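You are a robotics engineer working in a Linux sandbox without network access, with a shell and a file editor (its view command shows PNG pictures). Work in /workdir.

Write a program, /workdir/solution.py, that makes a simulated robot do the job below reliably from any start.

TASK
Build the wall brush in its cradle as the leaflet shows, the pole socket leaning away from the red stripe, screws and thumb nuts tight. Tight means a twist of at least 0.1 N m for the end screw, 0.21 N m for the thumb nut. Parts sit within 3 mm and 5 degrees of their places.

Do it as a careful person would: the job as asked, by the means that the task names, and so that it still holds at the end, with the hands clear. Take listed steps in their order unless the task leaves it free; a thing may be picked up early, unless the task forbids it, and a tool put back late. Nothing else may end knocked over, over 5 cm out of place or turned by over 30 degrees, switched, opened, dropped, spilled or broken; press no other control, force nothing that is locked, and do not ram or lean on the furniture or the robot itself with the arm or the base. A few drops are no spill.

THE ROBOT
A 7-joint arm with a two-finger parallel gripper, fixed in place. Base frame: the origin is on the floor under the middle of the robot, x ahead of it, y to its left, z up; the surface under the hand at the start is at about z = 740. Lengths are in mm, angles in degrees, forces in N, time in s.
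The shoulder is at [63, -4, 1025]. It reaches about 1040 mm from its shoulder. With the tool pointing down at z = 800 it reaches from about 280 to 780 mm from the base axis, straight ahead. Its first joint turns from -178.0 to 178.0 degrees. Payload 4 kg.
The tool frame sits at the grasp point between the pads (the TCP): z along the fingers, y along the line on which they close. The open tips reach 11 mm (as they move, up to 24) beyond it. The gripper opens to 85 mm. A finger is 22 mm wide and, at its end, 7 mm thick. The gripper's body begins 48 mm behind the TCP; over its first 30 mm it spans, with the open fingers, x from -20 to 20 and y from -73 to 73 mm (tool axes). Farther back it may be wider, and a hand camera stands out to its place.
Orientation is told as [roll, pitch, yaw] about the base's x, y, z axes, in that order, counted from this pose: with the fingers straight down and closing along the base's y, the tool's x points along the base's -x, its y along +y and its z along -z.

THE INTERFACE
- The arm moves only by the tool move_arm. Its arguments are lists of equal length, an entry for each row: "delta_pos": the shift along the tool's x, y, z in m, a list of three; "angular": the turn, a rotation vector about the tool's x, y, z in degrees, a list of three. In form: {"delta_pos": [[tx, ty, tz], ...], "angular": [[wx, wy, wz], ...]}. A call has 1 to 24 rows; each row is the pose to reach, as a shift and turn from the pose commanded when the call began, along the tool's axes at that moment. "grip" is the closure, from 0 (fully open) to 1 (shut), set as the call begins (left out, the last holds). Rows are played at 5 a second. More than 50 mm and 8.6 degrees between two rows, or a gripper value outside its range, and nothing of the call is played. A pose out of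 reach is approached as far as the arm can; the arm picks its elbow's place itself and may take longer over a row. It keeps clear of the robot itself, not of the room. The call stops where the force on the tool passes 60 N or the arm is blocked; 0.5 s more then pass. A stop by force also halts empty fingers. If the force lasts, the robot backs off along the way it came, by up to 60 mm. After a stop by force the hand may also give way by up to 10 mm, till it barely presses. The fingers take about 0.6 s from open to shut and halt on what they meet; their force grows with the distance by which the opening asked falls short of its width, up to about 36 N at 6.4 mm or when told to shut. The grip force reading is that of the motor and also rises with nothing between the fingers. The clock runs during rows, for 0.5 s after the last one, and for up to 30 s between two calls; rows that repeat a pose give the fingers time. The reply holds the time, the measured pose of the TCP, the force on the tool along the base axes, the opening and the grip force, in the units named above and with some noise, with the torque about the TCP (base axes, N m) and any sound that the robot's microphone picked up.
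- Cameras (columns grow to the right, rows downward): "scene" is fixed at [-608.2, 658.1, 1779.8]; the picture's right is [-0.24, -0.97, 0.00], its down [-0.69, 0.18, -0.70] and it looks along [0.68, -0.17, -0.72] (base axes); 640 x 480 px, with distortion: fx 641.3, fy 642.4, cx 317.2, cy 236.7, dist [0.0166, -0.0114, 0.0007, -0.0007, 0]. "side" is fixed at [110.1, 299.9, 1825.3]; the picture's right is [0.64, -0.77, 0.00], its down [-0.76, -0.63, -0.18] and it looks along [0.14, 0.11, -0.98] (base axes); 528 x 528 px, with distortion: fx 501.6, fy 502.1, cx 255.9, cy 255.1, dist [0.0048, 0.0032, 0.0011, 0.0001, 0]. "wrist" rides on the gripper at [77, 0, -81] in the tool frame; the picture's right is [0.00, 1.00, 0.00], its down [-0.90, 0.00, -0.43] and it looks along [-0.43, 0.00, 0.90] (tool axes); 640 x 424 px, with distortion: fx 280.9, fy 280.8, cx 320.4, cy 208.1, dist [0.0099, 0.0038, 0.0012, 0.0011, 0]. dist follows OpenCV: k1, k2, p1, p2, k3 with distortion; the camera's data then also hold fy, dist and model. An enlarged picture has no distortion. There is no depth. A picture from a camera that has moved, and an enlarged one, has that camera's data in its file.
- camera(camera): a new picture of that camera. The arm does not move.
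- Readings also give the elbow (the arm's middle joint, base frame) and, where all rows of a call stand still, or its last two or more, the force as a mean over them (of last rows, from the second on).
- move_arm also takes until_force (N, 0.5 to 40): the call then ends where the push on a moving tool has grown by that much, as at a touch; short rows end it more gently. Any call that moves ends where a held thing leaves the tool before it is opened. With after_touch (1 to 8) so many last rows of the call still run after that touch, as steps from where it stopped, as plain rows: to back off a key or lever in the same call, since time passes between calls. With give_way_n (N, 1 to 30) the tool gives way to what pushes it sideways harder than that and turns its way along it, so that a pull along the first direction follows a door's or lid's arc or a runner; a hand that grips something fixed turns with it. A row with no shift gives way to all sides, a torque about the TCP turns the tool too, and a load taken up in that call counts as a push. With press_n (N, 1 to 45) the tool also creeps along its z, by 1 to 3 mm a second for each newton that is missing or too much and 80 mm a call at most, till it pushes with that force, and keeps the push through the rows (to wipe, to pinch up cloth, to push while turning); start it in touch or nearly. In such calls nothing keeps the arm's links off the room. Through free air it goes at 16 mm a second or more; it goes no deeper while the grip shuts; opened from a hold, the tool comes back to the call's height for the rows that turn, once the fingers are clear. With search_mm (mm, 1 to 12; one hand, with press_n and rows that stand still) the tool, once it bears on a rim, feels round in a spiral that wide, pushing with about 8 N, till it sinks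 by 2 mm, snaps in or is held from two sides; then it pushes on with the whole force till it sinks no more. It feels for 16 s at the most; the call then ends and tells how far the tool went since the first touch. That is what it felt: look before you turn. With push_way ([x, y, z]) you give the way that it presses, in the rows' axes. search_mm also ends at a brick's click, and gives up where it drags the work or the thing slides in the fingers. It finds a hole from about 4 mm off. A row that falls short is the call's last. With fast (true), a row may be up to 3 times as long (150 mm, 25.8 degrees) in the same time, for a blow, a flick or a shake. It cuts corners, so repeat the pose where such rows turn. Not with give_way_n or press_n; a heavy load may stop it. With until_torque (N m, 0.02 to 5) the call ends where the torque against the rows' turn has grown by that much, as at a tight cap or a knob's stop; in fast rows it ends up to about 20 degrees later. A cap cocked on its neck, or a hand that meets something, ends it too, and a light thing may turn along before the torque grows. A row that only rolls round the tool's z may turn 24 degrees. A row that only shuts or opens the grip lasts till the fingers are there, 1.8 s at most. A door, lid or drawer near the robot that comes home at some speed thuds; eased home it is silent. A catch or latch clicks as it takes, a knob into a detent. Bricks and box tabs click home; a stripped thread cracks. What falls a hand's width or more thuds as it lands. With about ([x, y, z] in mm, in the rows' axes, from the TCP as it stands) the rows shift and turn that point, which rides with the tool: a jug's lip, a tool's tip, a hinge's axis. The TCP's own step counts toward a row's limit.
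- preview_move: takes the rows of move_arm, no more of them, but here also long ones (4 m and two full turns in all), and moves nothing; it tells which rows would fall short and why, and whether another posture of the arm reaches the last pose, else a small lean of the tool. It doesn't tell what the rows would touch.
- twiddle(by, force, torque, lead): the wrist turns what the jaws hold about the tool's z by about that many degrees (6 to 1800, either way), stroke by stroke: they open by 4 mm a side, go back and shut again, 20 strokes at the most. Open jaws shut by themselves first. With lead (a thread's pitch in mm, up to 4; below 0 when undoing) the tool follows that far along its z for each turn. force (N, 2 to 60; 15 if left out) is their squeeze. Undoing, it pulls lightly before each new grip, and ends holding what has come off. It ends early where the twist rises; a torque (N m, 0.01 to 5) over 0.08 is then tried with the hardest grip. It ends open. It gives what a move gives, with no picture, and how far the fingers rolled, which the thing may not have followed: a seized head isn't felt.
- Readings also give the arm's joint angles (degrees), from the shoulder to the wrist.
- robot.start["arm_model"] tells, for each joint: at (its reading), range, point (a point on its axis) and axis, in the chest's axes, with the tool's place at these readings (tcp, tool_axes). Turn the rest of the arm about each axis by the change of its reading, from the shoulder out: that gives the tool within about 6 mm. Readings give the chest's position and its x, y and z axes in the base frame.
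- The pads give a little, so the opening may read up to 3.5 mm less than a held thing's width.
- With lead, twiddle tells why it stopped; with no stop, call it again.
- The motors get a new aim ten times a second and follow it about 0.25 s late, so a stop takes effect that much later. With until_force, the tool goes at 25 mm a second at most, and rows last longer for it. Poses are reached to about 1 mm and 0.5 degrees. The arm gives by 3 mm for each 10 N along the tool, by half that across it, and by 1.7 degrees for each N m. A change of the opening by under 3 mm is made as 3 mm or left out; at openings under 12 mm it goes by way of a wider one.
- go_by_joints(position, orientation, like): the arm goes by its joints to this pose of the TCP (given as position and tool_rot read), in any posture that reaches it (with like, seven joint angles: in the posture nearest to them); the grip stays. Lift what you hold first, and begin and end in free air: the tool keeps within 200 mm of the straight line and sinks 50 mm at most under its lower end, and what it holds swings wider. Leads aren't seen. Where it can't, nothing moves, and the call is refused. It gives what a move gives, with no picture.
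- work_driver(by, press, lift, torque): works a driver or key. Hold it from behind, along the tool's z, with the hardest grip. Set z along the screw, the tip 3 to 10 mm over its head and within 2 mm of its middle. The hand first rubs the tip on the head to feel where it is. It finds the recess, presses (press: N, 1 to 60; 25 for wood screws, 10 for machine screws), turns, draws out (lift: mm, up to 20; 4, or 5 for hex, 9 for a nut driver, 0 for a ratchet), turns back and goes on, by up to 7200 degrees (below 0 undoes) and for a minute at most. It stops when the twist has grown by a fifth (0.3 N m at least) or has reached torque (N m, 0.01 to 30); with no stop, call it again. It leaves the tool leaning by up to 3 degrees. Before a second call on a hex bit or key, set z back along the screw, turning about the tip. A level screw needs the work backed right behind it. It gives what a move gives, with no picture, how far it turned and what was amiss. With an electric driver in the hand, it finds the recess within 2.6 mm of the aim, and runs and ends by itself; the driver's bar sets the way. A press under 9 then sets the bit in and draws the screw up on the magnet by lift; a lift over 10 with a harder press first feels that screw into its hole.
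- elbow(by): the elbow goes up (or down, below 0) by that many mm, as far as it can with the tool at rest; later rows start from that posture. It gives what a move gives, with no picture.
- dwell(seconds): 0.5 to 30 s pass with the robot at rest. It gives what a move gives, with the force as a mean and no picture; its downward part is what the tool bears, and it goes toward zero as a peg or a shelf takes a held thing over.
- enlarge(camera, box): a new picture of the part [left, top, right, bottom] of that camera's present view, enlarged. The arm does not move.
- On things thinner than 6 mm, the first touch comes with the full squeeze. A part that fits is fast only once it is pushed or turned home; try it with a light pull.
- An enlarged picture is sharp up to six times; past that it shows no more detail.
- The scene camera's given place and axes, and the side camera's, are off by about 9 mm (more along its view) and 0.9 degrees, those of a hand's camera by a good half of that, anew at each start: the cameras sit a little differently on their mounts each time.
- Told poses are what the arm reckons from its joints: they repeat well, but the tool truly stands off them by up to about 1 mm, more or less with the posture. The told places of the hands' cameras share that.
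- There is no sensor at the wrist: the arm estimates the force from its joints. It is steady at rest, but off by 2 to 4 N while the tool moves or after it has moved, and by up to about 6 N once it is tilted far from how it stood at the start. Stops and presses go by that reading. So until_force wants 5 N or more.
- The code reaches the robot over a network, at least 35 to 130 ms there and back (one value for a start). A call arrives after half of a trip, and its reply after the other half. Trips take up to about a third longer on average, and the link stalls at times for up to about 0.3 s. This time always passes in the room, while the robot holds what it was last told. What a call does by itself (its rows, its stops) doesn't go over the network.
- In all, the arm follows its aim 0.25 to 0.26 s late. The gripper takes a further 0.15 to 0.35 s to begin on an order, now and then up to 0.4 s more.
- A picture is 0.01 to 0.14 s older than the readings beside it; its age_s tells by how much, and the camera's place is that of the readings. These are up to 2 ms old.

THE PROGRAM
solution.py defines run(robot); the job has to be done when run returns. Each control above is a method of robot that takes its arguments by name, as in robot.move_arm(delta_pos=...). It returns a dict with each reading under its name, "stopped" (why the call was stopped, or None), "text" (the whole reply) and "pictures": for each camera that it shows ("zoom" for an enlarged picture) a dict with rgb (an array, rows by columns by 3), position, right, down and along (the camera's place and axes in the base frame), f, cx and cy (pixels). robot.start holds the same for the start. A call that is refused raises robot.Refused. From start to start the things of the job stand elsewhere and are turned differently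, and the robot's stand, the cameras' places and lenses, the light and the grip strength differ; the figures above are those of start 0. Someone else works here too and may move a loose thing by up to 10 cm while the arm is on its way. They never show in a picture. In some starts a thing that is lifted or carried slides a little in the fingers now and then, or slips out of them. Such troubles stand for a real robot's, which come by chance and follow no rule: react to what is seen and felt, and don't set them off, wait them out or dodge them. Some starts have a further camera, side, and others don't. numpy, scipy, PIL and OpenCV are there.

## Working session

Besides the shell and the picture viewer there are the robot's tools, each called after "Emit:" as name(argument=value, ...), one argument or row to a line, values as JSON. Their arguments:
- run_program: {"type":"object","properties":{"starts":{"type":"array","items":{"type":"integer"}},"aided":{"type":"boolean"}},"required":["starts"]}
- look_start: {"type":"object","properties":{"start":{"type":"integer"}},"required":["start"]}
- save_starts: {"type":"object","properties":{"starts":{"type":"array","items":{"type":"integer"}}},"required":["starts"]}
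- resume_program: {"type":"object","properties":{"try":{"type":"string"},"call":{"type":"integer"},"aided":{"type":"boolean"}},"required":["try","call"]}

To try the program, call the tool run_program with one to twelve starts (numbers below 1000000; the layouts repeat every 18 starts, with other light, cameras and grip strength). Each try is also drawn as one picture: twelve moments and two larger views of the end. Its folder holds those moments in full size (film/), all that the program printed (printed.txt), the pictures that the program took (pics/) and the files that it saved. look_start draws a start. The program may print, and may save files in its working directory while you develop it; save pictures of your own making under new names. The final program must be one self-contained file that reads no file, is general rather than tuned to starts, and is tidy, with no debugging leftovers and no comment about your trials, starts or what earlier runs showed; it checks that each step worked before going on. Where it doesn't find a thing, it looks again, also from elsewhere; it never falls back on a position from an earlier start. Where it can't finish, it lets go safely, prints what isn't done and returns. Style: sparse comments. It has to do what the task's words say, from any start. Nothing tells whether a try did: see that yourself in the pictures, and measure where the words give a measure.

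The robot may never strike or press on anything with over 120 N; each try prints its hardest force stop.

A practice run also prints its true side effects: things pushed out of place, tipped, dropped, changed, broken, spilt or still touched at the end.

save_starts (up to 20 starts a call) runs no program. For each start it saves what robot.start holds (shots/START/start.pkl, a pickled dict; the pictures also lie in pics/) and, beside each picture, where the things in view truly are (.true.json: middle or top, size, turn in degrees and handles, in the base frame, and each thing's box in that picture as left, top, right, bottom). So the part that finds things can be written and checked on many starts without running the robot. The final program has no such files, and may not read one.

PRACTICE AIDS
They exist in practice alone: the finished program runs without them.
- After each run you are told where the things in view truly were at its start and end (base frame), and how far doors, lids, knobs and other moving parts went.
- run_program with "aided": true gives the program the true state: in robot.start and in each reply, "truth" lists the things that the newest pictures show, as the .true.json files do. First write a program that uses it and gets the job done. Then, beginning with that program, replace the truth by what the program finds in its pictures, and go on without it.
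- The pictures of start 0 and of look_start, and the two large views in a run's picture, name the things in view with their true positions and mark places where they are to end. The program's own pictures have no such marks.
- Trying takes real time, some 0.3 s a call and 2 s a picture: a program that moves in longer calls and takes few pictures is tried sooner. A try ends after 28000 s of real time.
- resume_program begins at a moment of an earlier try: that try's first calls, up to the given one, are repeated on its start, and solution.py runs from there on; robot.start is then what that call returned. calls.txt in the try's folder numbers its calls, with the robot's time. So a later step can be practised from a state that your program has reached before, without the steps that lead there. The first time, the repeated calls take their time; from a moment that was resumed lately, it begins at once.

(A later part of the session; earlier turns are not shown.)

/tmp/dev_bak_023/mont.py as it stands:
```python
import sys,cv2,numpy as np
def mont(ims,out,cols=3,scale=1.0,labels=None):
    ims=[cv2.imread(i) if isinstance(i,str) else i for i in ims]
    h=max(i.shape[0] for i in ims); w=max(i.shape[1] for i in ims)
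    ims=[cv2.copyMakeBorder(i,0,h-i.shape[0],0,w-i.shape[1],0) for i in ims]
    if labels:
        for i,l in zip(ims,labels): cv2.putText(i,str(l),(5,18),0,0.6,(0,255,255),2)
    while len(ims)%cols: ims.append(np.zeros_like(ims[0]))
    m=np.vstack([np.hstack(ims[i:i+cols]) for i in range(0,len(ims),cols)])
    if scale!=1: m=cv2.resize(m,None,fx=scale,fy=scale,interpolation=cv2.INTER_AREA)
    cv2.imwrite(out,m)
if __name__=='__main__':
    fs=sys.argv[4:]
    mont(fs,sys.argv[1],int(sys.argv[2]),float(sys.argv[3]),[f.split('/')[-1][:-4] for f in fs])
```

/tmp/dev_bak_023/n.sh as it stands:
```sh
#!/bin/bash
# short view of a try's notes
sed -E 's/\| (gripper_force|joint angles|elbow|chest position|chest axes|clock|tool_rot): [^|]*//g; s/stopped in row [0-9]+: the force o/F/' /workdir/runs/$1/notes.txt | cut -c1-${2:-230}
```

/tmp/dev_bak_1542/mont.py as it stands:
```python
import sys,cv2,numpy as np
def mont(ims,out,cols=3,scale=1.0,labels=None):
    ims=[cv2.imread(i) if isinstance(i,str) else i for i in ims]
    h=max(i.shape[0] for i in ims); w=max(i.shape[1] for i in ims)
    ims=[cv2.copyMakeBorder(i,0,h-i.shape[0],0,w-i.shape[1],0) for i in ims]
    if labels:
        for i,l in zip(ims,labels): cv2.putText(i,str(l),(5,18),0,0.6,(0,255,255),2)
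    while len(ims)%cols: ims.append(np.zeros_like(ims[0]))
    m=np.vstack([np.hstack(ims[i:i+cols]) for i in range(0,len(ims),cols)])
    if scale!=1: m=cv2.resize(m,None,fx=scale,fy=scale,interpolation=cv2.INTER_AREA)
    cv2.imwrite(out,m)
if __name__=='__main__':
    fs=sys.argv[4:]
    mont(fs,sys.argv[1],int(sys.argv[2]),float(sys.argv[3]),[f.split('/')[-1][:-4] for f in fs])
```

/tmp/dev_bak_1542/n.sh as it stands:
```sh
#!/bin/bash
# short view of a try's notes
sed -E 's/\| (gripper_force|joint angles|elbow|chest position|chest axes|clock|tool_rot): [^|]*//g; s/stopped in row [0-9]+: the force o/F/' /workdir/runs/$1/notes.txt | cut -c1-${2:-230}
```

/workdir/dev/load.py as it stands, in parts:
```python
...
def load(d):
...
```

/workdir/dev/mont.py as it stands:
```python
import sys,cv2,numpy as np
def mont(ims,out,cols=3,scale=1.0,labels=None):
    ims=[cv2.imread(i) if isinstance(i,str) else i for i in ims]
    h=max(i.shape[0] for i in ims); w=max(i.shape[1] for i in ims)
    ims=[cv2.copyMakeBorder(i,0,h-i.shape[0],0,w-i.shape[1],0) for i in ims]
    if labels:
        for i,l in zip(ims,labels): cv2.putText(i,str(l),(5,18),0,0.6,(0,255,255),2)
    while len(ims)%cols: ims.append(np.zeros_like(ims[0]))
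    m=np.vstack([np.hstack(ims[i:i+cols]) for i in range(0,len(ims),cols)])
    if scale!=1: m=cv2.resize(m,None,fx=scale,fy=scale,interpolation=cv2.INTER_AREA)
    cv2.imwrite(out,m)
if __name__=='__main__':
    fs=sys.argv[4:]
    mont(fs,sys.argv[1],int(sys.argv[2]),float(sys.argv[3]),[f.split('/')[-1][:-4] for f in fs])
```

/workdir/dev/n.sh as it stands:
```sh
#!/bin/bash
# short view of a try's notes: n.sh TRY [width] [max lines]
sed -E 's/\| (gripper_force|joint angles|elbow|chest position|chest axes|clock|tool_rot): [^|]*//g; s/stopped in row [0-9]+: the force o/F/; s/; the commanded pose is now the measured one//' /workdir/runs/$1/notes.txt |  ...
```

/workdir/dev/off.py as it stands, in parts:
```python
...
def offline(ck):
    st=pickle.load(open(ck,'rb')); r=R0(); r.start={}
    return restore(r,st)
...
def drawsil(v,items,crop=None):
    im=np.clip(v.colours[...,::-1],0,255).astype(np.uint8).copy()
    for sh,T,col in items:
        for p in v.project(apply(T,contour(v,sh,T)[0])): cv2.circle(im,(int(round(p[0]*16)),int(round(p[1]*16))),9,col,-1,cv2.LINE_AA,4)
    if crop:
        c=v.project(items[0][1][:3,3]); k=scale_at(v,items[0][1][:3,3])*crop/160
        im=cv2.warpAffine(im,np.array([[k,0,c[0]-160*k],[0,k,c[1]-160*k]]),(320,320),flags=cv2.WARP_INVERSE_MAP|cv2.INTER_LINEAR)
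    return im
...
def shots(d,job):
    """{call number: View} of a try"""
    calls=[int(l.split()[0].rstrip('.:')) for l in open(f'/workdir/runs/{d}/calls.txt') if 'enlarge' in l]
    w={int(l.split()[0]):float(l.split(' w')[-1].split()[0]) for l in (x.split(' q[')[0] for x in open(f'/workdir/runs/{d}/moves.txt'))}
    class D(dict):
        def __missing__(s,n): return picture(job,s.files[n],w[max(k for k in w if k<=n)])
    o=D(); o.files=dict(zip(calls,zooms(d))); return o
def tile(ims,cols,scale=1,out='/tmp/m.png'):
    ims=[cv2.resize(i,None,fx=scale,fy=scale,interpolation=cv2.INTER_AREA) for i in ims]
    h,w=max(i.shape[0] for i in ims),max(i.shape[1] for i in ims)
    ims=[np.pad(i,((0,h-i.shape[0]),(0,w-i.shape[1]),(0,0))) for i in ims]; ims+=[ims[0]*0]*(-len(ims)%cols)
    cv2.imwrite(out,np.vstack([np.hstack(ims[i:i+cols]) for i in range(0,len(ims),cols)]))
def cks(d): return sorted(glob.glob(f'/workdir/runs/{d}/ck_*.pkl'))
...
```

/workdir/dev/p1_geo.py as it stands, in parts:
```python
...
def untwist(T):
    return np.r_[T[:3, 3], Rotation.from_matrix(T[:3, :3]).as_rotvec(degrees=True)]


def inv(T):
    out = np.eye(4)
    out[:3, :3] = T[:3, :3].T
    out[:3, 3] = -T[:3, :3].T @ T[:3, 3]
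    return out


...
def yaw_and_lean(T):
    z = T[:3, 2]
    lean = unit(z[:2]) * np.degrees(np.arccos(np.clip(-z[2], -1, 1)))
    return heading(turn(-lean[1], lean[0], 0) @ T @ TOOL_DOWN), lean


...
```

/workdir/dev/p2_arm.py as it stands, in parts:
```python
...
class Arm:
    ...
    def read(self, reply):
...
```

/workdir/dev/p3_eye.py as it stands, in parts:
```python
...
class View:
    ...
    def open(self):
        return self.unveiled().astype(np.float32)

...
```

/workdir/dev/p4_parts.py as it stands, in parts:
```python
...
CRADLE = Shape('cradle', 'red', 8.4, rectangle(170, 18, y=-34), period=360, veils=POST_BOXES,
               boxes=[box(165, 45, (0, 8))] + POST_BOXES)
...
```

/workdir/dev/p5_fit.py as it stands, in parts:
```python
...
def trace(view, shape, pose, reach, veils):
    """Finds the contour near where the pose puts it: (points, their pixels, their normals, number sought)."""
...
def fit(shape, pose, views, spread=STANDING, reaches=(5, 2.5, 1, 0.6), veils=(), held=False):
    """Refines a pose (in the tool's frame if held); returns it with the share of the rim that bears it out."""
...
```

```bash
cd /workdir; dev/n.sh 030_start54 200; tail -32 runs/030_start54/moves.txt | cut -c1-230
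```

```text
285 plan screwdriver (0, 16, array([  0.,   0., 154.,   0.,   0.,   0.]))
289 sight tool block 0.95 [ 0.5 -0.2 -0.   0.   0.   0. ] [true [-0.9 -0.3  0. ] y0 t0]
290 standing 0.55 [-3.2 -0.3  3.1 -0.2  0.7  0. ] [true [-0.6  0.2 -3.1] y0 t1]
293 pick screwdriver 26.90 23.60 [ 0.8 -1.3  1. ] [-0.1 -0.1 -0.4  0.1 -0.1 -0. ]
306 bit 0.76 [1.  0.6 0.  0.  0.  1. ] tip [ -0.6   0.6 154.9] [true [-2.9 -1.5  0.8] y-0 t1]
308 head 0.79 [ 0.   2.3 -0.   0.   0.   0. ]
311 bit 0.63 [0.2 0.  0.  0.  0.  0. ] tip [ -0.8   0.6 154.9] [true [-2.3 -0.4  0.5] y-0 t1]
316 step 90.00 [-1.  -2.2 -3.5] 5.05 [-0.9 -3.6  8.1] 0.06
317 step 90.00 [-2.5 -1.3 -3.7] 4.80 [-1.7 -1.4  5.4] 0.08
318 step 90.00 [-2.6 -0.3 -3.8] 4.55 [-1.7 -0.6  7.9] -0.01
324 bit 0.62 [ 1.5 -0.1  0.   0.   0.   0.1] tip [ -2.3   0.5 154.9] [true [-3.1 -1.2  0.6] y0 t1]
330 step 90.00 [-1.5 -2.4 -3.7] 4.30 [-0.1 -2.9  8.1] -0.09
331 step 90.00 [-3.3 -1.6 -3.7] 4.05 [-1.1 -2.   6.1] 0.05
332 step 90.00 [-2.8  0.3 -4. ] 3.80 [-1.  -1.5  6.7] -0.13
337 bit 0.66 [ 1.1 -0.1  0.   0.   0.   1.3] tip [ -3.3   0.4 154.9] [true [-3.  -0.8  1.3] y-0 t2]
341 step 90.00 [-1.3 -2.1 -3.8] 3.55 [-0.1 -1.8  5.6] 0.07
342 step 90.00 [-2.1 -0.9 -4.1] 3.30 [-0.6 -2.3  7. ] 0.23
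343 step 90.00 [-2.4 -0.6 -4.2] 3.05 [-2.1 -2.2  6. ] 0.09
349 bit 0.63 [ 1.9  0.   0.   0.  -0.   0.9] tip [ -5.2   0.5 154.9] [true [-3.4 -1.3  0.7] y-0 t2]
353 step 90.00 [-0.7 -1.4 -3.9] 2.80 [-0.1 -2.4  4.8] 0.04
354 step 90.00 [-2.1 -0.8 -4.2] 2.55 [ 0.1 -1.9  7.4] -0.10
355 step 90.00 [-2.  -0.8 -4.3] 2.30 [ 0.3 -1.1  6.2] 0.08
357 TROUBLE tightening the screw at -136 mm move_arm was refused: row 1 steps farther than a row can; nothing moved 
357 END ['tightening the screw at -136 mm', 'tightening the screw at 136 mm']
322 move_arm 2 [-0.2 -0.8  0.1] [-0.5 -0.1 -0.2] -> [236.0, 565.9, 987.1] [0.3, 0.1, 20.3] F[2.2, -0.7, -0.2] M[0.0, 0.48, 0.0] w26.9 q[52.2, 51.2, -55.1, 54.6, 39.6, 89.7, 106.1] 
323 elbow 0 [0] [0] -> [236.1, 565.8, 986.3] [0.2, 0.0, 20.3] F[0.1, -0.3, 0.0] M[-0.02, -0.06, -0.08] w26.9 q[73.2, 41.7, 1.5, 56.2, -1.2, 82.0, 128.5] 
325 move_arm 2 [2.1 0.8 9.2] [ 0.2 -0.   0.3] -> [233.9, 565.5, 977.3] [0.3, 0.0, 19.9] F[0.7, -0.9, -1.3] M[0.28, 0.16, -0.06] w26.9 q[73.3, 41.7, 1.4, 57.7, -1.1, 80.3, 127.8] 
326 move_arm 3 [-0.1  0.3  4.2] [ 0.3  0.  -0.1] -> [233.1, 566.5, 973.1] [-0.2, 0.0, 19.9] F[1.5, -0.3, -0.1] M[-0.01, 0.15, 0.06] w26.9 q[73.6, 42.3, 1.5, 57.4, -0.9, 80.5, 127.5] 
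327 move_arm 3 [-0.3 -0.6  0. ] [-0.1 -0.  -0.1] -> [233.9, 565.7, 973.4] [-0.2, 0.0, 19.9] F[0.6, -1.3, -0.1] M[0.25, 0.11, 0.08] w26.9 q[73.5, 42.3, 1.4, 57.4, -0.8, 80.5, 127.5] 
328 move_arm 3 [0.  0.2 0.2] [-0.1 -0.  -0.1] -> [233.7, 566.8, 973.1] [-0.2, 0.0, 19.9] F[-0.3, -0.2, 0.0] M[0.09, 0.04, 0.01] w26.9 q[73.5, 42.4, 1.3, 57.2, -0.7, 80.6, 127.5] 
329 move_arm 10 [ 0.2 -0.9  8. ] [-0.2 -0.  -0.1] -> [233.7, 564.5, 966.9] [0.6, 0.0, 19.9] F[0.8, -0.5, 1.9] M[0.39, 0.29, 0.15] w26.9 q[73.0, 41.7, 0.9, 59.9, -1.0, 78.0, 127.8] 
330 move_arm 12 [0 0 0] [ 0.  0. 90.] -> [234.4, 567.7, 966.4] [-0.6, -0.2, -69.7] F[-0.1, -2.9, 8.1] M[0.16, 0.27, -0.09] w26.9 q[80.5, 43.4, 17.9, 57.7, -12.7, 81.1, 45.1] 
331 move_arm 12 [0 0 0] [ 0.  0. 90.] -> [236.5, 566.7, 966.1] [-0.3, -0.7, -159.8] F[-1.1, -2.0, 6.1] M[0.1, 0.5, 0.05] w26.9 q[87.2, 45.1, 34.6, 58.8, -24.6, 82.8, -37.6] 
332 move_arm 12 [0 0 0] [ 0.  0. 90.] -> [236.0, 564.6, 965.6] [0.5, -0.5, 110.2] F[-1.0, -1.5, 6.7] M[0.24, 0.5, -0.13] w26.9 q[93.8, 48.0, 51.0, 60.4, -36.0, 85.8, -120.9] 
333 move_arm 5 [ -0.2   0.2 -24. ] [0. 0. 0.] -> [237.1, 563.9, 986.2] [0.1, -0.2, 110.2] F[0.8, 0.4, -2.2] M[0.02, 0.02, -0.22] w26.9 q[93.4, 47.1, 51.2, 57.8, -35.0, 88.4, -122.0] 
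334 move_arm 12 [0 0 0] [   0.    0. -270.] -> [234.0, 564.5, 985.6] [0.1, 0.0, 20.1] F[-0.6, -1.7, -0.3] M[0.16, -0.06, 0.07] w26.9 q[51.1, 52.6, -60.0, 55.3, 43.4, 90.9, 103.6] 
335 elbow 0 [0] [0] -> [233.6, 564.6, 985.5] [0.1, -0.1, 20.1] F[1.9, -1.7, -0.7] M[0.14, 0.37, -0.08] w26.9 q[72.6, 41.5, -0.3, 56.7, 0.1, 81.6, 127.2] 
336 move_arm 2 [-0.7  1.1  0.2] [0.1 0.1 0.1] -> [233.2, 566.2, 985.6] [0.1, -0.1, 20.1] F[1.2, -1.1, -1.7] M[0.21, 0.21, -0.07] w26.9 q[72.7, 41.8, -0.4, 56.2, 0.2, 81.9, 127.1] 
338 move_arm 2 [ 0.6 -0.5  9.3] [0.1 0.1 0.1] -> [233.2, 565.1, 976.8] [0.1, 0.0, 20.1] F[0.5, -0.3, -0.5] M[0.12, 0.22, 0.11] w26.9 q[72.6, 41.8, -0.5, 57.8, 0.3, 80.3, 127.1] 
339 move_arm 3 [0.2 0.5 4.5] [ 0.1 -0.   0.1] -> [233.1, 565.1, 972.3] [0.1, 0.0, 20.1] F[1.2, -0.9, -0.6] M[0.18, 0.19, 0.05] w26.9 q[72.5, 41.9, -0.6, 58.4, 0.3, 79.6, 127.1] 
340 move_arm 9 [0.1 0.5 8. ] [ 0.1 -0.   0.1] -> [231.9, 566.3, 966.1] [-0.2, 0.0, 19.6] F[0.8, -1.5, 2.4] M[0.21, 0.34, -0.1] w26.9 q[72.8, 42.5, -0.5, 58.5, 0.5, 79.2, 126.4] 
341 move_arm 12 [0 0 0] [ 0.  0. 90.] -> [234.2, 569.3, 965.5] [-0.6, -0.3, -70.2] F[-0.1, -1.8, 5.6] M[-0.29, 0.52, 0.07] w26.9 q[79.9, 43.7, 16.4, 57.1, -11.6, 81.2, 43.8] 
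342 move_arm 12 [0 0 0] [ 0.  0. 90.] -> [237.4, 569.7, 964.9] [0.6, -0.5, -160.0] F[-0.6, -2.3, 7.0] M[0.01, 0.15, 0.23] w26.9 q[86.7, 45.8, 33.2, 57.0, -23.2, 83.7, -39.1] 
343 move_arm 12 [0 0 0] [ 0.  0. 90.] -> [235.7, 564.6, 964.6] [0.4, 0.3, 109.8] F[-2.1, -2.2, 6.0] M[-0.04, 0.39, 0.09] w26.9 q[93.3, 48.2, 49.7, 59.5, -34.7, 86.1, -122.3] 
344 move_arm 5 [  0.1   0.2 -24. ] [0. 0. 0.] -> [237.3, 565.2, 985.5] [0.3, 0.3, 109.7] F[2.4, -0.1, -0.9] M[0.05, 0.36, -0.2] w26.9 q[92.6, 47.4, 49.7, 56.6, -34.1, 89.0, -123.3] 
345 move_arm 12 [0 0 0] [   0.    0. -270.] -> [233.3, 565.6, 985.2] [-0.1, 0.1, 19.6] F[1.3, -2.0, -0.2] M[0.42, 0.24, -0.09] w26.9 q[50.5, 54.7, -65.1, 54.6, 47.7, 93.2, 101.3] 
346 elbow 0 [0] [0] -> [232.8, 565.7, 985.1] [-0.2, 0.1, 19.6] F[1.2, -1.3, -0.7] M[0.23, 0.39, 0.02] w26.9 q[62.5, 44.2, -24.7, 55.2, 17.0, 83.8, 116.9] 
347 move_arm 2 [ 0.  -0.2  0.5] [-0.2 -0.1 -0.4] -> [232.8, 566.7, 984.3] [-0.2, 0.2, 20.1] F[0.7, -1.7, -0.7] M[0.31, 0.16, 0.0] w26.9 q[62.6, 44.5, -24.8, 55.0, 17.2, 83.8, 117.3] 
348 elbow 0 [0] [0] -> [232.8, 566.7, 984.4] [-0.2, 0.1, 20.1] F[0.7, -1.8, -0.6] M[0.31, 0.17, -0.01] w26.9 q[62.5, 44.4, -24.8, 55.0, 17.2, 83.8, 117.3] 
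350 move_arm 2 [ 2.2 -1.1  8.9] [-0.2 -0.1  0.1] -> [231.4, 564.2, 976.0] [0.3, 0.1, 20.1] F[1.3, -1.7, 0.3] M[0.37, 0.15, 0.05] w26.9 q[61.9, 43.9, -25.1, 57.7, 17.1, 81.3, 117.0] 
351 move_arm 3 [0.  0.7 4.5] [ 0.3 -0.1  0.1] -> [230.5, 564.6, 970.9] [0.0, -0.1, 20.0] F[0.9, -1.4, -0.6] M[0.17, 0.12, -0.11] w26.9 q[62.3, 44.2, -24.9, 58.1, 17.4, 80.8, 116.5] 
352 move_arm 9 [-0.6  0.1  7.4] [0.  0.1 0. ] -> [231.0, 565.3, 966.0] [0.1, 0.1, 20.0] F[0.4, 0.0, 1.4] M[-0.04, 0.1, 0.08] w26.9 q[62.0, 44.5, -25.0, 58.5, 17.3, 80.2, 116.6] stopped in row 9: the force on the tool changed by as
353 move_arm 12 [0 0 0] [ 0.  0. 90.] -> [233.0, 571.6, 964.6] [-0.2, -0.4, -70.1] F[-0.1, -2.4, 4.8] M[-0.41, 0.05, 0.04] w26.9 q[70.5, 43.9, -5.8, 56.3, 4.1, 80.4, 34.5] 
354 move_arm 12 [0 0 0] [ 0.  0. 90.] -> [239.7, 569.8, 964.0] [0.3, -0.6, -160.1] F[0.1, -1.9, 7.4] M[-0.31, 0.16, -0.1] w26.9 q[77.8, 43.8, 12.8, 56.7, -9.2, 80.9, -47.0] 
355 move_arm 12 [0 0 0] [ 0.  0. 90.] -> [236.7, 563.0, 963.8] [0.4, 0.4, 110.2] F[0.3, -1.1, 6.2] M[-0.17, 0.43, 0.08] w26.9 q[86.5, 44.4, 31.6, 59.6, -21.7, 81.8, -129.1] 
356 move_arm 5 [  0.2   0.2 -24. ] [0. 0. 0.] -> [237.4, 563.1, 984.0] [-0.1, 0.1, 110.2] F[0.7, -1.3, -0.9] M[0.11, 0.29, -0.11] w26.9 q[86.3, 43.4, 31.7, 57.6, -21.2, 84.0, -129.6] 
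```

```bash
cd /workdir; grep -E "calibrated|sight|remeasure|hole|head" runs/028_start54/notes.txt | head -40 | cut -c1-190; grep calibrated runs/023_*/notes.txt | cut -c1-200; ls runs/030_start54 | head -30
```

```text
223 sight screw 0.85 [-2.4 -1.3 -0.   0.  -0.  -3.7] [true [-0.3 -0.3 -1.3] y-117 t82]
235 hole 0.79 [-0.9 -0.4] ahead -0.97
241 head 0.77 [ 0.5  1.2 -0.   0.   0.   0. ]
247 sight screw 0.55 [ 1.7  1.1  0.   0.  -0.   1.9] [true [-1.8 -0.9 -1.4] y-179 t82]
263 sight screw 0.83 [ 0.2  0.6  0.   0.   0.  -1.1] [true [-1.2  0.1 -1.4] y-118 t82]
279 hole 0.81 [-0.8 -0.1] ahead -0.76
285 head 0.86 [ 0.4 -0.8  0.   0.   0.   0. ]
289 sight tool block 0.95 [ 0.5 -0.  -0.   0.   0.   0. ] [true [-0.8 -0.4  0. ] y0 t0]
307 head 0.78 [ 0.1  2.  -0.   0.   0.   0. ]
440 sight tool block 0.98 [-0.1 -0.2 -0.   0.   0.  -0. ] [true [-0.9 -0.2  0. ] y0 t0]
467 sight tool block 0.98 [ 0.1  0.1 -0.   0.   0.  -0.1] [true [-0.9 -0.4  0. ] y1 t0]
491 sight tool block 0.98 [ 0.5 -0.2 -0.   0.   0.  -0. ] [true [-1.3 -0.6  0. ] y-0 t0]
496 sight tool block 0.98 [-0.2 -0.2 -0.   0.   0.  -0. ] [true [-1.4 -0.3  0. ] y-0 t0]
504 sight tool block 0.61 [ 0.   0.3 -0.  -0.  -0.  -0.1] [true [-11.1 -11.6   0. ] y-0 t0]
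572 sight tool block 0.47 [-0.   0.1 -0.  -0.   0.   0.8] [true [20.3 26.4  0. ] y-0 t0]
632 sight tool block 0.95 [ 0.4  0.1 -0.   0.   0.   0. ] [true [-1.9 -0.4  0. ] y-0 t0]
699 sight tool block 0.48 [-0.   0.1 -0.  -0.   0.   0.3] [true [20.1 26.1  0. ] y-0 t0]
728 sight tool block 0.54 [-0.   0.  -0.  -0.   0.   0.1] [true [13.6 18.5  0. ] y-0 t0]
783 sight tool block 0.95 [ 0.2  0.3 -0.   0.   0.  -0. ] [true [-1.6  0.1  0. ] y-0 t0]
828 sight tool block 0.95 [-0.1  1.  -0.   0.   0.  -0. ] [true [-1.5 -0.3  0. ] y-0 t0]
865 sight tool block 0.93 [ 0.5  0.2 -0.   0.  -0.   0.1] [true [-1.8 -0.3  0. ] y-0 t0]
907 sight tool block 0.95 [ 0.   0.9 -0.   0.   0.  -0. ] [true [-1.7 -0.3  0. ] y-0 t0]
944 sight tool block 0.94 [ 0.7  0.4 -0.   0.   0.   0. ] [true [-1.8 -0.4  0. ] y-0 t0]
987 sight tool block 0.94 [ 0.2  0.8 -0.   0.   0.  -0. ] [true [-1.9 -0.3  0. ] y-0 t0]
1019 sight tool block 0.54 [-0.   0.3 -0.  -0.   0.   0. ] [true [13.8 18.7  0. ] y-0 t0]
1050 sight tool block 0.95 [ 0.   0.1 -0.   0.   0.  -0. ] [true [-1.9 -0.1  0. ] y-0 t0]
1096 sight tool block 0.94 [ 0.1  0.7 -0.   0.   0.  -0. ] [true [-1.8 -0.1  0. ] y-0 t0]
1127 sight tool block 0.53 [-0.   0.4 -0.  -0.   0.   0. ] [true [14.  18.8  0. ] y-0 t0]
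1159 sight tool block 0.54 [-0.   0.3 -0.  -0.   0.   0.1] [true [13.7 18.4  0. ] y-0 t0]
1234 sight tool block 0.95 [ 0.2  0.5 -0.   0.   0.  -0. ] [true [-1.7 -0.2  0. ] y-0 t0]
1304 sight tool block 0.97 [ 0.3  0.4 -0.   0.   0.   0. ] [true [-1.8 -0.2  0. ] y-0 t0]
1371 sight tool block 0.96 [ 0.3  0.  -0.   0.   0.  -0.1] [true [-1.9  0.   0. ] y-0 t0]
1402 sight tool block 0.94 [ 0.4 -0.2 -0.   0.   0.  -0. ] [true [-1.8 -0.2  0. ] y-0 t0]
1434 sight tool block 0.95 [ 0.3  0.1 -0.   0.   0.   0. ] [true [-1.8 -0.1  0. ] y-0 t0]
1508 sight tool block 0.96 [ 0.4  0.4 -0.   0.   0.  -0. ] [true [-1.6 -0.4  0. ] y-0 t0]
1538 sight tool block 0.95 [ 0.1  0.  -0.   0.   0.   0. ] [true [-1.8 -0.1  0. ] y-0 t0]
1569 sight tool block 0.54 [-0.   0.  -0.  -0.   0.   0.1] [true [13.8 18.6  0. ] y-0 t0]
1609 sight tool block 0.93 [-0.3  0.8 -0.   0.  -0.   0. ] [true [-1.3 -0.2  0. ] y-0 t0]
1654 sight tool block 0.94 [-0.1  0.5 -0.   0.   0.   0. ] [true [-1.8 -0.2  0. ] y-0 t0]
1730 sight tool block 0.54 [-0.   0.  -0.  -0.   0.   0.1] [true [14.1 18.9  0. ] y-0 t0]
runs/023_start37/notes.txt:34 calibrated [-6.  -0.9 -3.7 -0.1 -0.1 -0. ] [398.5 400.8 740.    0.    0.  -45. ] 1.00 8
runs/023_start38/notes.txt:35 calibrated [-0.7 -0.5 -0.9  0.3  0.3  0.4] [471.2 398.9 740.    0.    0.  -45. ] 1.00 8
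runs/023_start39/notes.txt:35 calibrated [ 5.8 -1.3  6.8 -0.5  0.1 -0.1] [469.4 398.8 740.    0.    0.  -45. ] 1.00 8
runs/023_start41/notes.txt:33 calibrated [-1.   1.5 -1.3  0.2  0.1 -0.2] [470.2 471.2 740.   -0.   -0.  -44.9] 1.00 7
runs/023_start42/notes.txt:34 calibrated [ 1.8 -1.8  7.9 -0.2  0.1  0.1] [364.9 434.7 740.   -0.   -0.  -45. ] 1.00 8
runs/023_start45/notes.txt:38 calibrated [-0.5 -3.1 -5.  -1.  -0.7 -0.2] [431.4 435.7 740.    0.    0.  -44.8] 0.77 8
runs/023_start48/notes.txt:35 calibrated [  0.7   4.3 -10.6   0.4  -0.4  -0. ] [435.2 364.7 740.    0.    0.  -44.9] 1.00 8
runs/023_start49/notes.txt:40 calibrated [ 4.6  3.6  3.9 -0.3  0.2 -0. ] [471.8 329.8 740.    0.    0.  -45. ] 1.00 8
runs/023_start51/notes.txt:35 calibrated [-3.4 -0.7 -9.2  0.1 -0.2  0.9] [469.6 398.7 740.    0.    0.  -45. ] 1.00 8
runs/023_start52/notes.txt:41 calibrated [-1.2  0.9 -4.1  0.1  0.7  0.1] [328.8 471.4 740.    0.   -0.  -44.9] 1.00 8
runs/023_start54/notes.txt:45 calibrated [-1.  -0.2 -2.   0.6  0.1  0.1] [329.7 470.5 740.   -0.   -0.  -45. ] 0.98 8
runs/023_start61/notes.txt:36 calibrated [ 3.3  2.   0.3 -0.1 -0.1  0.3] [472.  328.1 740.    0.   -0.  -45.1] 1.00 8
calls.txt
film
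film.png
fit_0289_sight.jpg
fit_0290_standing.jpg
fit_0306_bit.jpg
fit_0308_head.jpg
fit_0311_bit.jpg
fit_0324_bit.jpg
fit_0337_bit.jpg
fit_0349_bit.jpg
moves.txt
notes.txt
pics
printed.txt
solution.py
```

```bash
cd /workdir; python3 dev/mont.py /tmp/m.png 2 1 runs/030_start54/fit_0306_bit.jpg runs/030_start54/fit_0308_head.jpg runs/030_start54/fit_0311_bit.jpg runs/030_start54/fit_0349_bit.jpg; sed -n 1,22p runs/030_start54/moves.txt | cut -c1-220; cat dev/off.py
```

```text
286 move_arm 5 [0. 0. 0.] [0. 0. 0.] -> [386.6, 416.5, 849.6] [1.5, 62.5, 136.6] F[4.4, 0.6, 0.4] M[0.03, -0.18, -0.26] w44.0 q[84.8, 66.5, 16.0, 64.5, 36.8, 87.9, -132.5] 
287 move_arm 14 [196.7  41.   61.9] [ -8.8 -26.9  37.1] -> [463.3, 285.6, 996.0] [-22.7, 26.7, 92.3] F[3.0, 0.3, 0.2] M[-0.02, 0.32, 0.02] w44.0 q[69.6, 31.0, 22.3, 86.2, 24.8, 69.7, -141.9] 
288 move_arm 13 [135.  -41.6 127.4] [-31.1 -17.1  45.7] -> [557.4, 123.8, 966.4] [-0.2, 0.2, 50.8] F[0.7, -0.1, -1.1] M[0.06, 0.2, 0.05] w44.0 q[28.6, 32.2, 24.4, 79.7, -13.1, 71.0, -132.4] 
291 move_arm 2 [ 0.1 -0.7  8.4] [-0.2 -0.2  0.2] -> [558.0, 122.4, 957.9] [0.2, 0.0, 50.3] F[1.1, -0.9, -1.2] M[0.07, 0.16, 0.16] w44.0 q[27.1, 32.5, 22.7, 80.5, -12.9, 69.7, -132.8] 
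292 move_arm 16 [-0.6  0.4 57.9] [ 0.2  0.  -0.3] -> [558.2, 123.1, 900.2] [-0.1, -0.1, 50.6] F[0.8, -1.7, 1.1] M[0.23, 0.16, -0.02] w43.5 q[27.1, 35.9, 21.9, 86.1, -14.4, 60.6, -131.3] 
293 move_arm 5 [0. 0. 0.] [0. 0. 0.] -> [558.1, 123.3, 900.4] [-0.1, -0.1, 50.6] F[0.8, -1.3, 1.0] M[0.17, 0.2, -0.02] w26.9 q[27.0, 35.9, 21.8, 86.1, -14.5, 60.7, -131.3] 
294 move_arm 15 [ -0.1  -0.1 -82. ] [0. 0. 0.] -> [557.9, 123.9, 982.0] [-0.2, -0.1, 50.6] F[1.8, -0.8, -0.5] M[0.22, 0.39, -0.11] w26.9 q[27.8, 31.2, 23.4, 78.1, -12.4, 73.0, -133.2] 
295 move_arm 14 [-29.8 115.5 -50.7] [ -0.1  -0.  -71.9] -> [487.2, 219.9, 1032.1] [-0.1, 0.0, 122.3] F[0.9, -0.9, -0.2] M[0.3, -0.08, -0.06] w26.9 q[31.5, 24.1, 6.8, 78.3, -2.8, 77.6, -82.3] 
296 move_arm 14 [-139.3    9.1   -0.3] [ -0.1   0.1 -84. ] -> [404.9, 332.7, 1032.6] [0.3, 0.2, -153.6] F[0.3, -0.1, -0.5] M[0.05, 0.07, -0.05] w26.9 q[35.5, 24.8, -13.4, 77.9, 6.0, 77.8, -22.6] 
297 move_arm 14 [ -23.6 -137.3   -0.6] [  0.3   0.1 -83.8] -> [321.7, 444.8, 1032.7] [0.0, 0.0, -69.8] F[0.9, -0.5, -1.3] M[0.31, 0.08, -0.1] w26.9 q[41.7, 33.0, -32.8, 69.0, 17.3, 82.8, 37.9] 
298 elbow 0 [0] [0] -> [321.6, 444.5, 1032.7] [0.0, 0.0, -69.9] F[-0.4, -0.6, 0.2] M[0.21, 0.04, -0.06] w26.9 q[57.3, 29.3, -3.7, 69.8, 1.8, 80.8, 49.4] 
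299 move_arm 14 [134.1 -37.3   0.3] [ -0.   -0.  -83.9] -> [239.9, 557.4, 1032.2] [-0.1, -0.1, 14.4] F[1.8, -0.2, -0.1] M[0.21, 0.16, 0.06] w26.9 q[63.4, 41.9, -21.6, 50.1, 14.3, 90.1, 114.6] 
300 elbow 0 [0] [0] -> [240.1, 557.4, 1032.9] [0.0, -0.1, 14.3] F[1.8, -0.2, -1.0] M[0.21, 0.2, 0.0] w26.9 q[63.4, 41.9, -21.6, 50.0, 14.3, 90.2, 114.5] 
301 move_arm 4 [ 3.4  9.4 30.5] [-0.   0.1 -5.7] -> [234.8, 565.5, 1001.5] [0.1, -0.1, 20.0] F[1.5, -0.9, 0.0] M[0.14, 0.25, -0.03] w26.9 q[63.3, 43.4, -22.8, 53.2, 15.5, 85.8, 118.6] 
302 elbow 0 [0] [0] -> [234.8, 565.6, 1001.9] [0.1, -0.1, 20.0] F[1.5, -1.0, 0.0] M[0.16, 0.26, -0.03] w26.9 q[63.3, 43.4, -22.8, 53.2, 15.5, 85.8, 118.6] 
303 move_arm 2 [ -9.4 -20.9   8.5] [0. 0. 0.] -> [250.9, 548.8, 993.8] [0.1, -0.1, 20.0] F[0.2, -0.7, -0.2] M[0.17, 0.1, -0.05] w26.9 q[60.5, 41.8, -23.1, 57.8, 15.4, 82.9, 120.0] 
304 move_arm 24 [ 0.1  0.2 35.9] [0. 0. 0.] -> [250.1, 549.3, 961.9] [0.1, -0.1, 20.0] F[0.7, -0.6, 1.0] M[0.27, 0.18, 0.03] w26.9 q[60.1, 42.9, -23.1, 61.9, 15.9, 77.9, 119.2] stopped in row 24: the force on the tool ch
305 move_arm 2 [ -0.   0. -24.] [0. 0. 0.] -> [250.4, 549.2, 985.0] [0.0, -0.1, 20.0] F[1.1, -0.6, 0.0] M[0.16, 0.17, -0.05] w26.9 q[60.2, 42.2, -23.4, 58.9, 15.7, 81.6, 119.6] 
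307 move_arm 2 [10.2 20.3 -1.9] [0.  0.1 0. ] -> [234.3, 564.7, 987.1] [0.0, 0.0, 20.0] F[1.1, -1.0, -1.6] M[0.18, 0.09, -0.12] w26.9 q[62.8, 43.6, -23.3, 55.7, 16.0, 83.3, 118.0] 
309 move_arm 2 [-1.7  1.1  0.2] [ 0.  0. -0.] -> [235.0, 566.5, 987.4] [0.1, -0.1, 20.0] F[1.7, -0.9, -0.5] M[0.09, 0.22, 0.01] w26.9 q[62.9, 43.9, -23.3, 55.0, 16.0, 83.7, 118.1] 
310 elbow 0 [0] [0] -> [235.1, 566.4, 987.3] [0.1, -0.1, 20.0] F[1.7, -1.0, -0.5] M[0.1, 0.22, 0.0] w26.9 q[62.9, 43.9, -23.3, 55.0, 16.0, 83.6, 118.1] 
312 move_arm 2 [-0.1 -0.2  9.4] [0.1 0.1 0. ] -> [235.7, 566.0, 978.3] [0.1, 0.4, 20.0] F[-0.4, -1.3, 0.9] M[0.12, -0.04, -0.03] w26.9 q[62.5, 44.3, -23.4, 56.1, 15.9, 82.5, 118.1] 
import os; os.chdir('/tmp')
exec(open('/workdir/dev/load.py').read())
exec(open('/workdir/dev/devrun.py').read())
class R0:
    start={}; Refused=Exception
def offline(ck):
    st=pickle.load(open(ck,'rb')); r=R0(); r.start={}
    return restore(r,st)
def note(*a,show=None): print(*a)

import json
def picture(job,f,opening):
    m=json.load(open(f[:-4]+'.json')); m['rgb']=cv2.imread(f)[...,::-1]; return View(job.eye,m,opening)
def drawsil(v,items,crop=None):
    im=np.clip(v.colours[...,::-1],0,255).astype(np.uint8).copy()
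    for sh,T,col in items:
        for p in v.project(apply(T,contour(v,sh,T)[0])): cv2.circle(im,(int(round(p[0]*16)),int(round(p[1]*16))),9,col,-1,cv2.LINE_AA,4)
    if crop:
        c=v.project(items[0][1][:3,3]); k=scale_at(v,items[0][1][:3,3])*crop/160
        im=cv2.warpAffine(im,np.array([[k,0,c[0]-160*k],[0,k,c[1]-160*k]]),(320,320),flags=cv2.WARP_INVERSE_MAP|cv2.INTER_LINEAR)
    return im
def zooms(d): return sorted(glob.glob(f'/workdir/runs/{d}/pics/*_zoom.png'),key=lambda f:int(os.path.basename(f).split('_')[0]))
def shots(d,job):
    """{call number: View} of a try"""
    calls=[int(l.split()[0].rstrip('.:')) for l in open(f'/workdir/runs/{d}/calls.txt') if 'enlarge' in l]
    w={int(l.split()[0]):float(l.split(' w')[-1].split()[0]) for l in (x.split(' q[')[0] for x in open(f'/workdir/runs/{d}/moves.txt'))}
    class D(dict):
        def __missing__(s,n): return picture(job,s.files[n],w[max(k for k in w if k<=n)])
    o=D(); o.files=dict(zip(calls,zooms(d))); return o
def tile(ims,cols,scale=1,out='/tmp/m.png'):
    ims=[cv2.resize(i,None,fx=scale,fy=scale,interpolation=cv2.INTER_AREA) for i in ims]
    h,w=max(i.shape[0] for i in ims),max(i.shape[1] for i in ims)
    ims=[np.pad(i,((0,h-i.shape[0]),(0,w-i.shape[1]),(0,0))) for i in ims]; ims+=[ims[0]*0]*(-len(ims)%cols)
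    cv2.imwrite(out,np.vstack([np.hstack(ims[i:i+cols]) for i in range(0,len(ims),cols)]))
def cks(d): return sorted(glob.glob(f'/workdir/runs/{d}/ck_*.pkl'))
import glob
```

View /tmp/m.png

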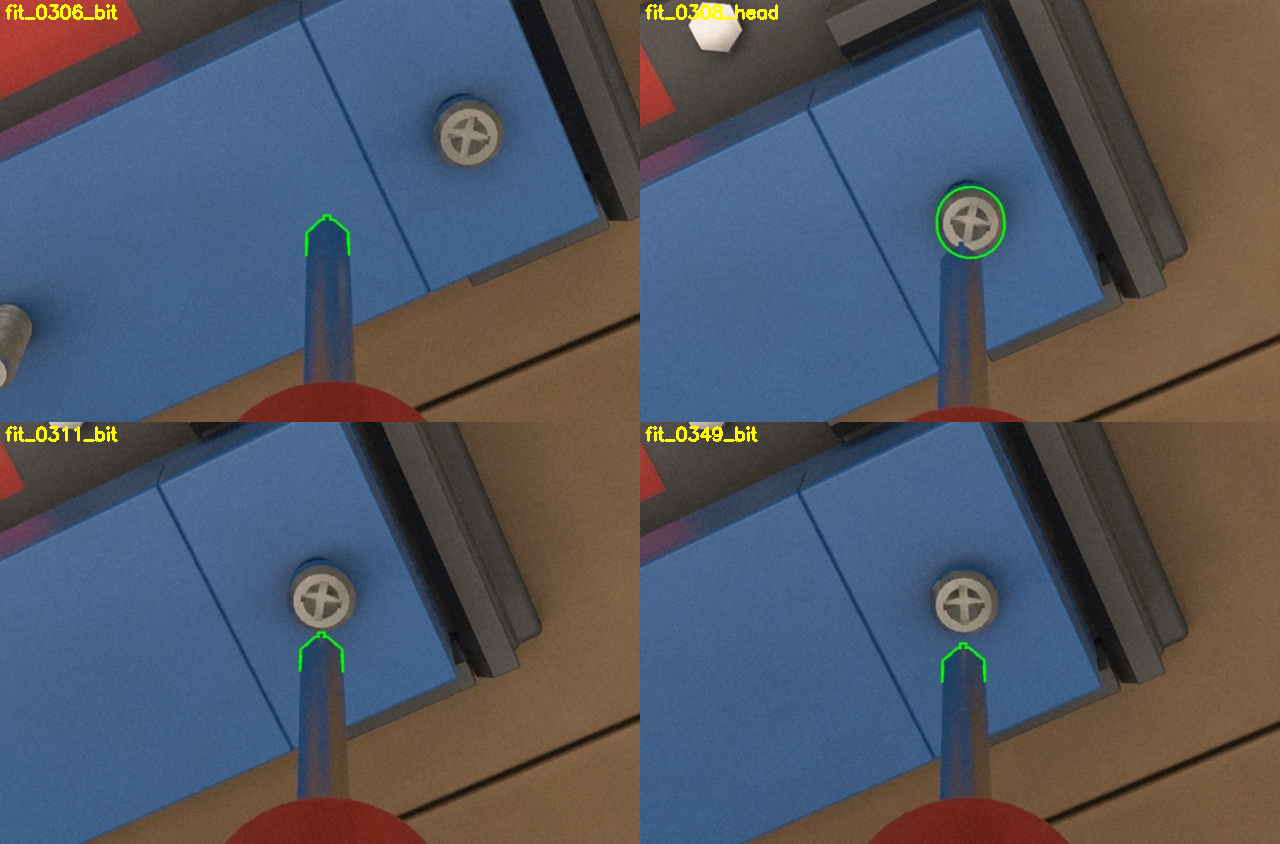

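```bash
cd /workdir; cat /tmp/c1.py; cat dev/load.py | head -30; cat /tmp/ed.py
```

```text
exec(open('/workdir/dev/off.py').read())
import sys,re
def note(*a,show=None):
    if a[0]=='chart' and a[1] in('tool block','socket'): print('    ',a[1],a[2][:2],end='')
def err(*a): return ''
for d in sys.argv[1:]:
    ck=[c for c in cks(d) if offline.__name__ and pickle.load(open(c,'rb'))['things']][0]
    job=offline(ck); S=shots(d,job); old=job.eye.error.copy(); oldc=job.cradle.pose.copy()
    n,k=[(int(l.split()[0]),int(l.split()[-1])) for l in open(f'/workdir/runs/{d}/notes.txt') if ' calibrated' in l][0]
    ns=[m for m in S.files if m<=n]; cal=[S[m] for m in ns[-k:]]; sur=[S[m] for m in ns[-k-7:-k]]
    job.eye.error=np.eye(4); arm=job.arm
    plan=Plan(shift(*arm.shoulder[:2],740)@turn(z=job.middle-90)@shift(y=560),(600,380),3)
    c0=find_cradle(plan,sur); c,share=calibrate(job.eye,cal,c0)
    print(d,round(share,2),untwist(inv(c)@c0)[[0,1,5]],'change',untwist(inv(old)@job.eye.error),untwist(inv(oldc)@c)[[0,1,5]],end='')
    job.cradle.pose=c; so=[t.pose for t in job.things if t.shape is SOCKET][0]; job.chart(sur,first=True)
    print('  flip',round(gap(so,job.loose(SOCKET).pose)[1]))
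import sys,pickle,glob,time,re,os; sys.path.insert(0,'/workdir/dev')
for f in sorted(glob.glob('/workdir/dev/p[1-9]*_*.py')): exec(compile(open(f).read(),f,'exec'))
from mont import mont
np.set_printoptions(suppress=True,precision=2,linewidth=200)
class Rb: pass
def load(d):
    L=pickle.load(open(d+'/log.pkl','rb')); r=Rb(); r.start=L['start']; a=Arm(r); e=Eye(a)
    V=[View(e,l['pic'],l['w']) for l in L['log']]
    th={}
    for v,l in zip(V,L['log']):
        v.tag=l['tag']; v.truth=l.get('truth'); v.l=l
        for t in (l.get('truth') or []):
            th.setdefault((t['name'],tuple(t['centre'])),t)
    return a,e,V,list(th.values()),L
def draw(v,items,gamma=1):
    im=np.clip(255*(v.rgb[...,::-1]/255)**gamma,0,255).astype(np.uint8).copy()
    for sh,T in items:
        for p in v.project(apply(T,sh.rim)):
            if abs(p).max()<5000: cv2.circle(im,(int(round(p[0]*16)),int(round(p[1]*16))),8,(0,255,0),-1,cv2.LINE_AA,4)
    return im

def sub(f,a,b):
    f='/workdir/dev/'+f; s=open(f).read(); assert s.count(a)==1,(f,a,s.count(a)); open(f,'w').write(s.replace(a,b))
def between(f,a,b,new):
    f='/workdir/dev/'+f; s=open(f).read(); assert s.count(a)==1,(f,a,s.count(a)); i=s.index(a); j=s.index(b,i); open(f,'w').write(s[:i]+new+s[j:])
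```

```bash
cd /workdir; cat > /tmp/c2.py <<'E'
exec(open('/workdir/dev/off.py').read())
import sys,re
def note(*a,show=None): pass
def err(*a): return ''
for d in sys.argv[1:]:
    ck=[c for c in cks(d) if pickle.load(open(c,'rb'))['things']][0]
    job=offline(ck); S=shots(d,job)
    n,k=[(int(l.split()[0]),int(l.split()[-1])) for l in open(f'/workdir/runs/{d}/notes.txt') if ' calibrated' in l][0]
    ns=[m for m in S.files if m<=n]; cal=[S[m] for m in ns[-k:]]
    print(d,untwist(job.eye.error))
    ims=[]
    for v in cal:
        p,s=fit(CRADLE,job.cradle.pose,[v],(30,30,0.05,.02,.02,20),(4,2,1,.6))
        off=p[:3,3]-job.cradle.pose[:3,3]
        t=trace(v,CRADLE,job.cradle.pose,2,())
        print('   yaw %4.0f'%yaw_and_lean(v.tool)[0],'share %.2f'%s,'cradle',untwist(inv(job.cradle.pose)@p)[[0,1,5]].round(2),'tool',(v.tool[:3,:3].T@off)[:2].round(2),'ends',(t[0][:,0]>84).sum(),(t[0][:,0]<-84).sum())
        ims.append(drawsil(v,[(CRADLE,job.cradle.pose,(0,255,0))]))
    tile(ims,4,0.6)
E
python3 /tmp/c2.py 023_start39 023_start45 023_start54
```

```text
023_start39 [ 5.8 -1.3  6.8 -0.5  0.1 -0.1]
   yaw   -1 share 1.00 cradle [ 0.3 -0.1 -0.1] tool [-0.1 -0.3] ends 10 10
   yaw  -45 share 1.00 cradle [ 0.1 -0.2  0.1] tool [-0.1 -0.2] ends 10 10
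   yaw  -46 share 1.00 cradle [ 0.1  0.1 -0.1] tool [-0.1  0.1] ends 10 10
   yaw  -90 share 1.00 cradle [-0.1  0.1  0.1] tool [ 0.1 -0. ] ends 10 10
   yaw -135 share 1.00 cradle [-0.1  0.3  0.1] tool [ 0.3 -0.1] ends 10 10
   yaw  180 share 1.00 cradle [ 0.3  0.1 -0. ] tool [0.3 0.1] ends 10 10
   yaw  135 share 1.00 cradle [-0.1  0.  -0. ] tool [-0.1 -0. ] ends 10 10
   yaw   89 share 1.00 cradle [-0.5 -0.1  0. ] tool [-0.3  0.4] ends 10 10
023_start45 [-0.5 -3.1 -5.  -1.  -0.7 -0.2]
   yaw    5 share 0.54 cradle [-0.1 -0.1  0.2] tool [ 0.2 -0. ] ends 5 10
   yaw  -40 share 0.60 cradle [ 0.3 -4.6 -0.5] tool [ 0.1 -4.6] ends 4 9
   yaw  -40 share 0.67 cradle [-0.1  3.3  0.3] tool [-0.1  3.3] ends 0 10
   yaw  -85 share 0.52 cradle [ 0.2  0.3 -0.1] tool [0.  0.3] ends 8 10
   yaw -130 share 0.46 cradle [-0.3 -4.7  0.2] tool [-4.6 -0.7] ends 8 8
   yaw -175 share 0.64 cradle [-0.3  0.   0. ] tool [-0.2 -0.2] ends 6 10
   yaw  140 share 0.64 cradle [ 0.2  0.1 -0.1] tool [ 0.2 -0.1] ends 2 10
   yaw   95 share 0.45 cradle [ 0.  -0.3 -0. ] tool [0.2 0.2] ends 1 10
023_start54 [-1.  -0.2 -2.   0.6  0.1  0.1]
   yaw   16 share 0.67 cradle [ 0.  -0.1  0.1] tool [ 0.1 -0.1] ends 10 10
   yaw  -29 share 0.77 cradle [ 0.1  0.1 -0.1] tool [-0.1  0.1] ends 10 10
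   yaw  -29 share 0.78 cradle [0.1 0.1 0. ] tool [-0.1  0.1] ends 10 10
   yaw  -74 share 0.78 cradle [-0.2  0.1  0.1] tool [0.2 0. ] ends 10 10
   yaw -119 share 0.70 cradle [ 0.1  0.1 -0. ] tool [0.1 0.2] ends 10 6
   yaw -164 share 0.72 cradle [-0.3 -0.1 -0. ] tool [-0.2 -0.2] ends 10 6
   yaw  151 share 0.74 cradle [ 0.1 -0.1 -0. ] tool [0.1 0.1] ends 10 8
   yaw  106 share 0.75 cradle [-0.  -0.2  0.1] tool [0.1 0.2] ends 10 8
```

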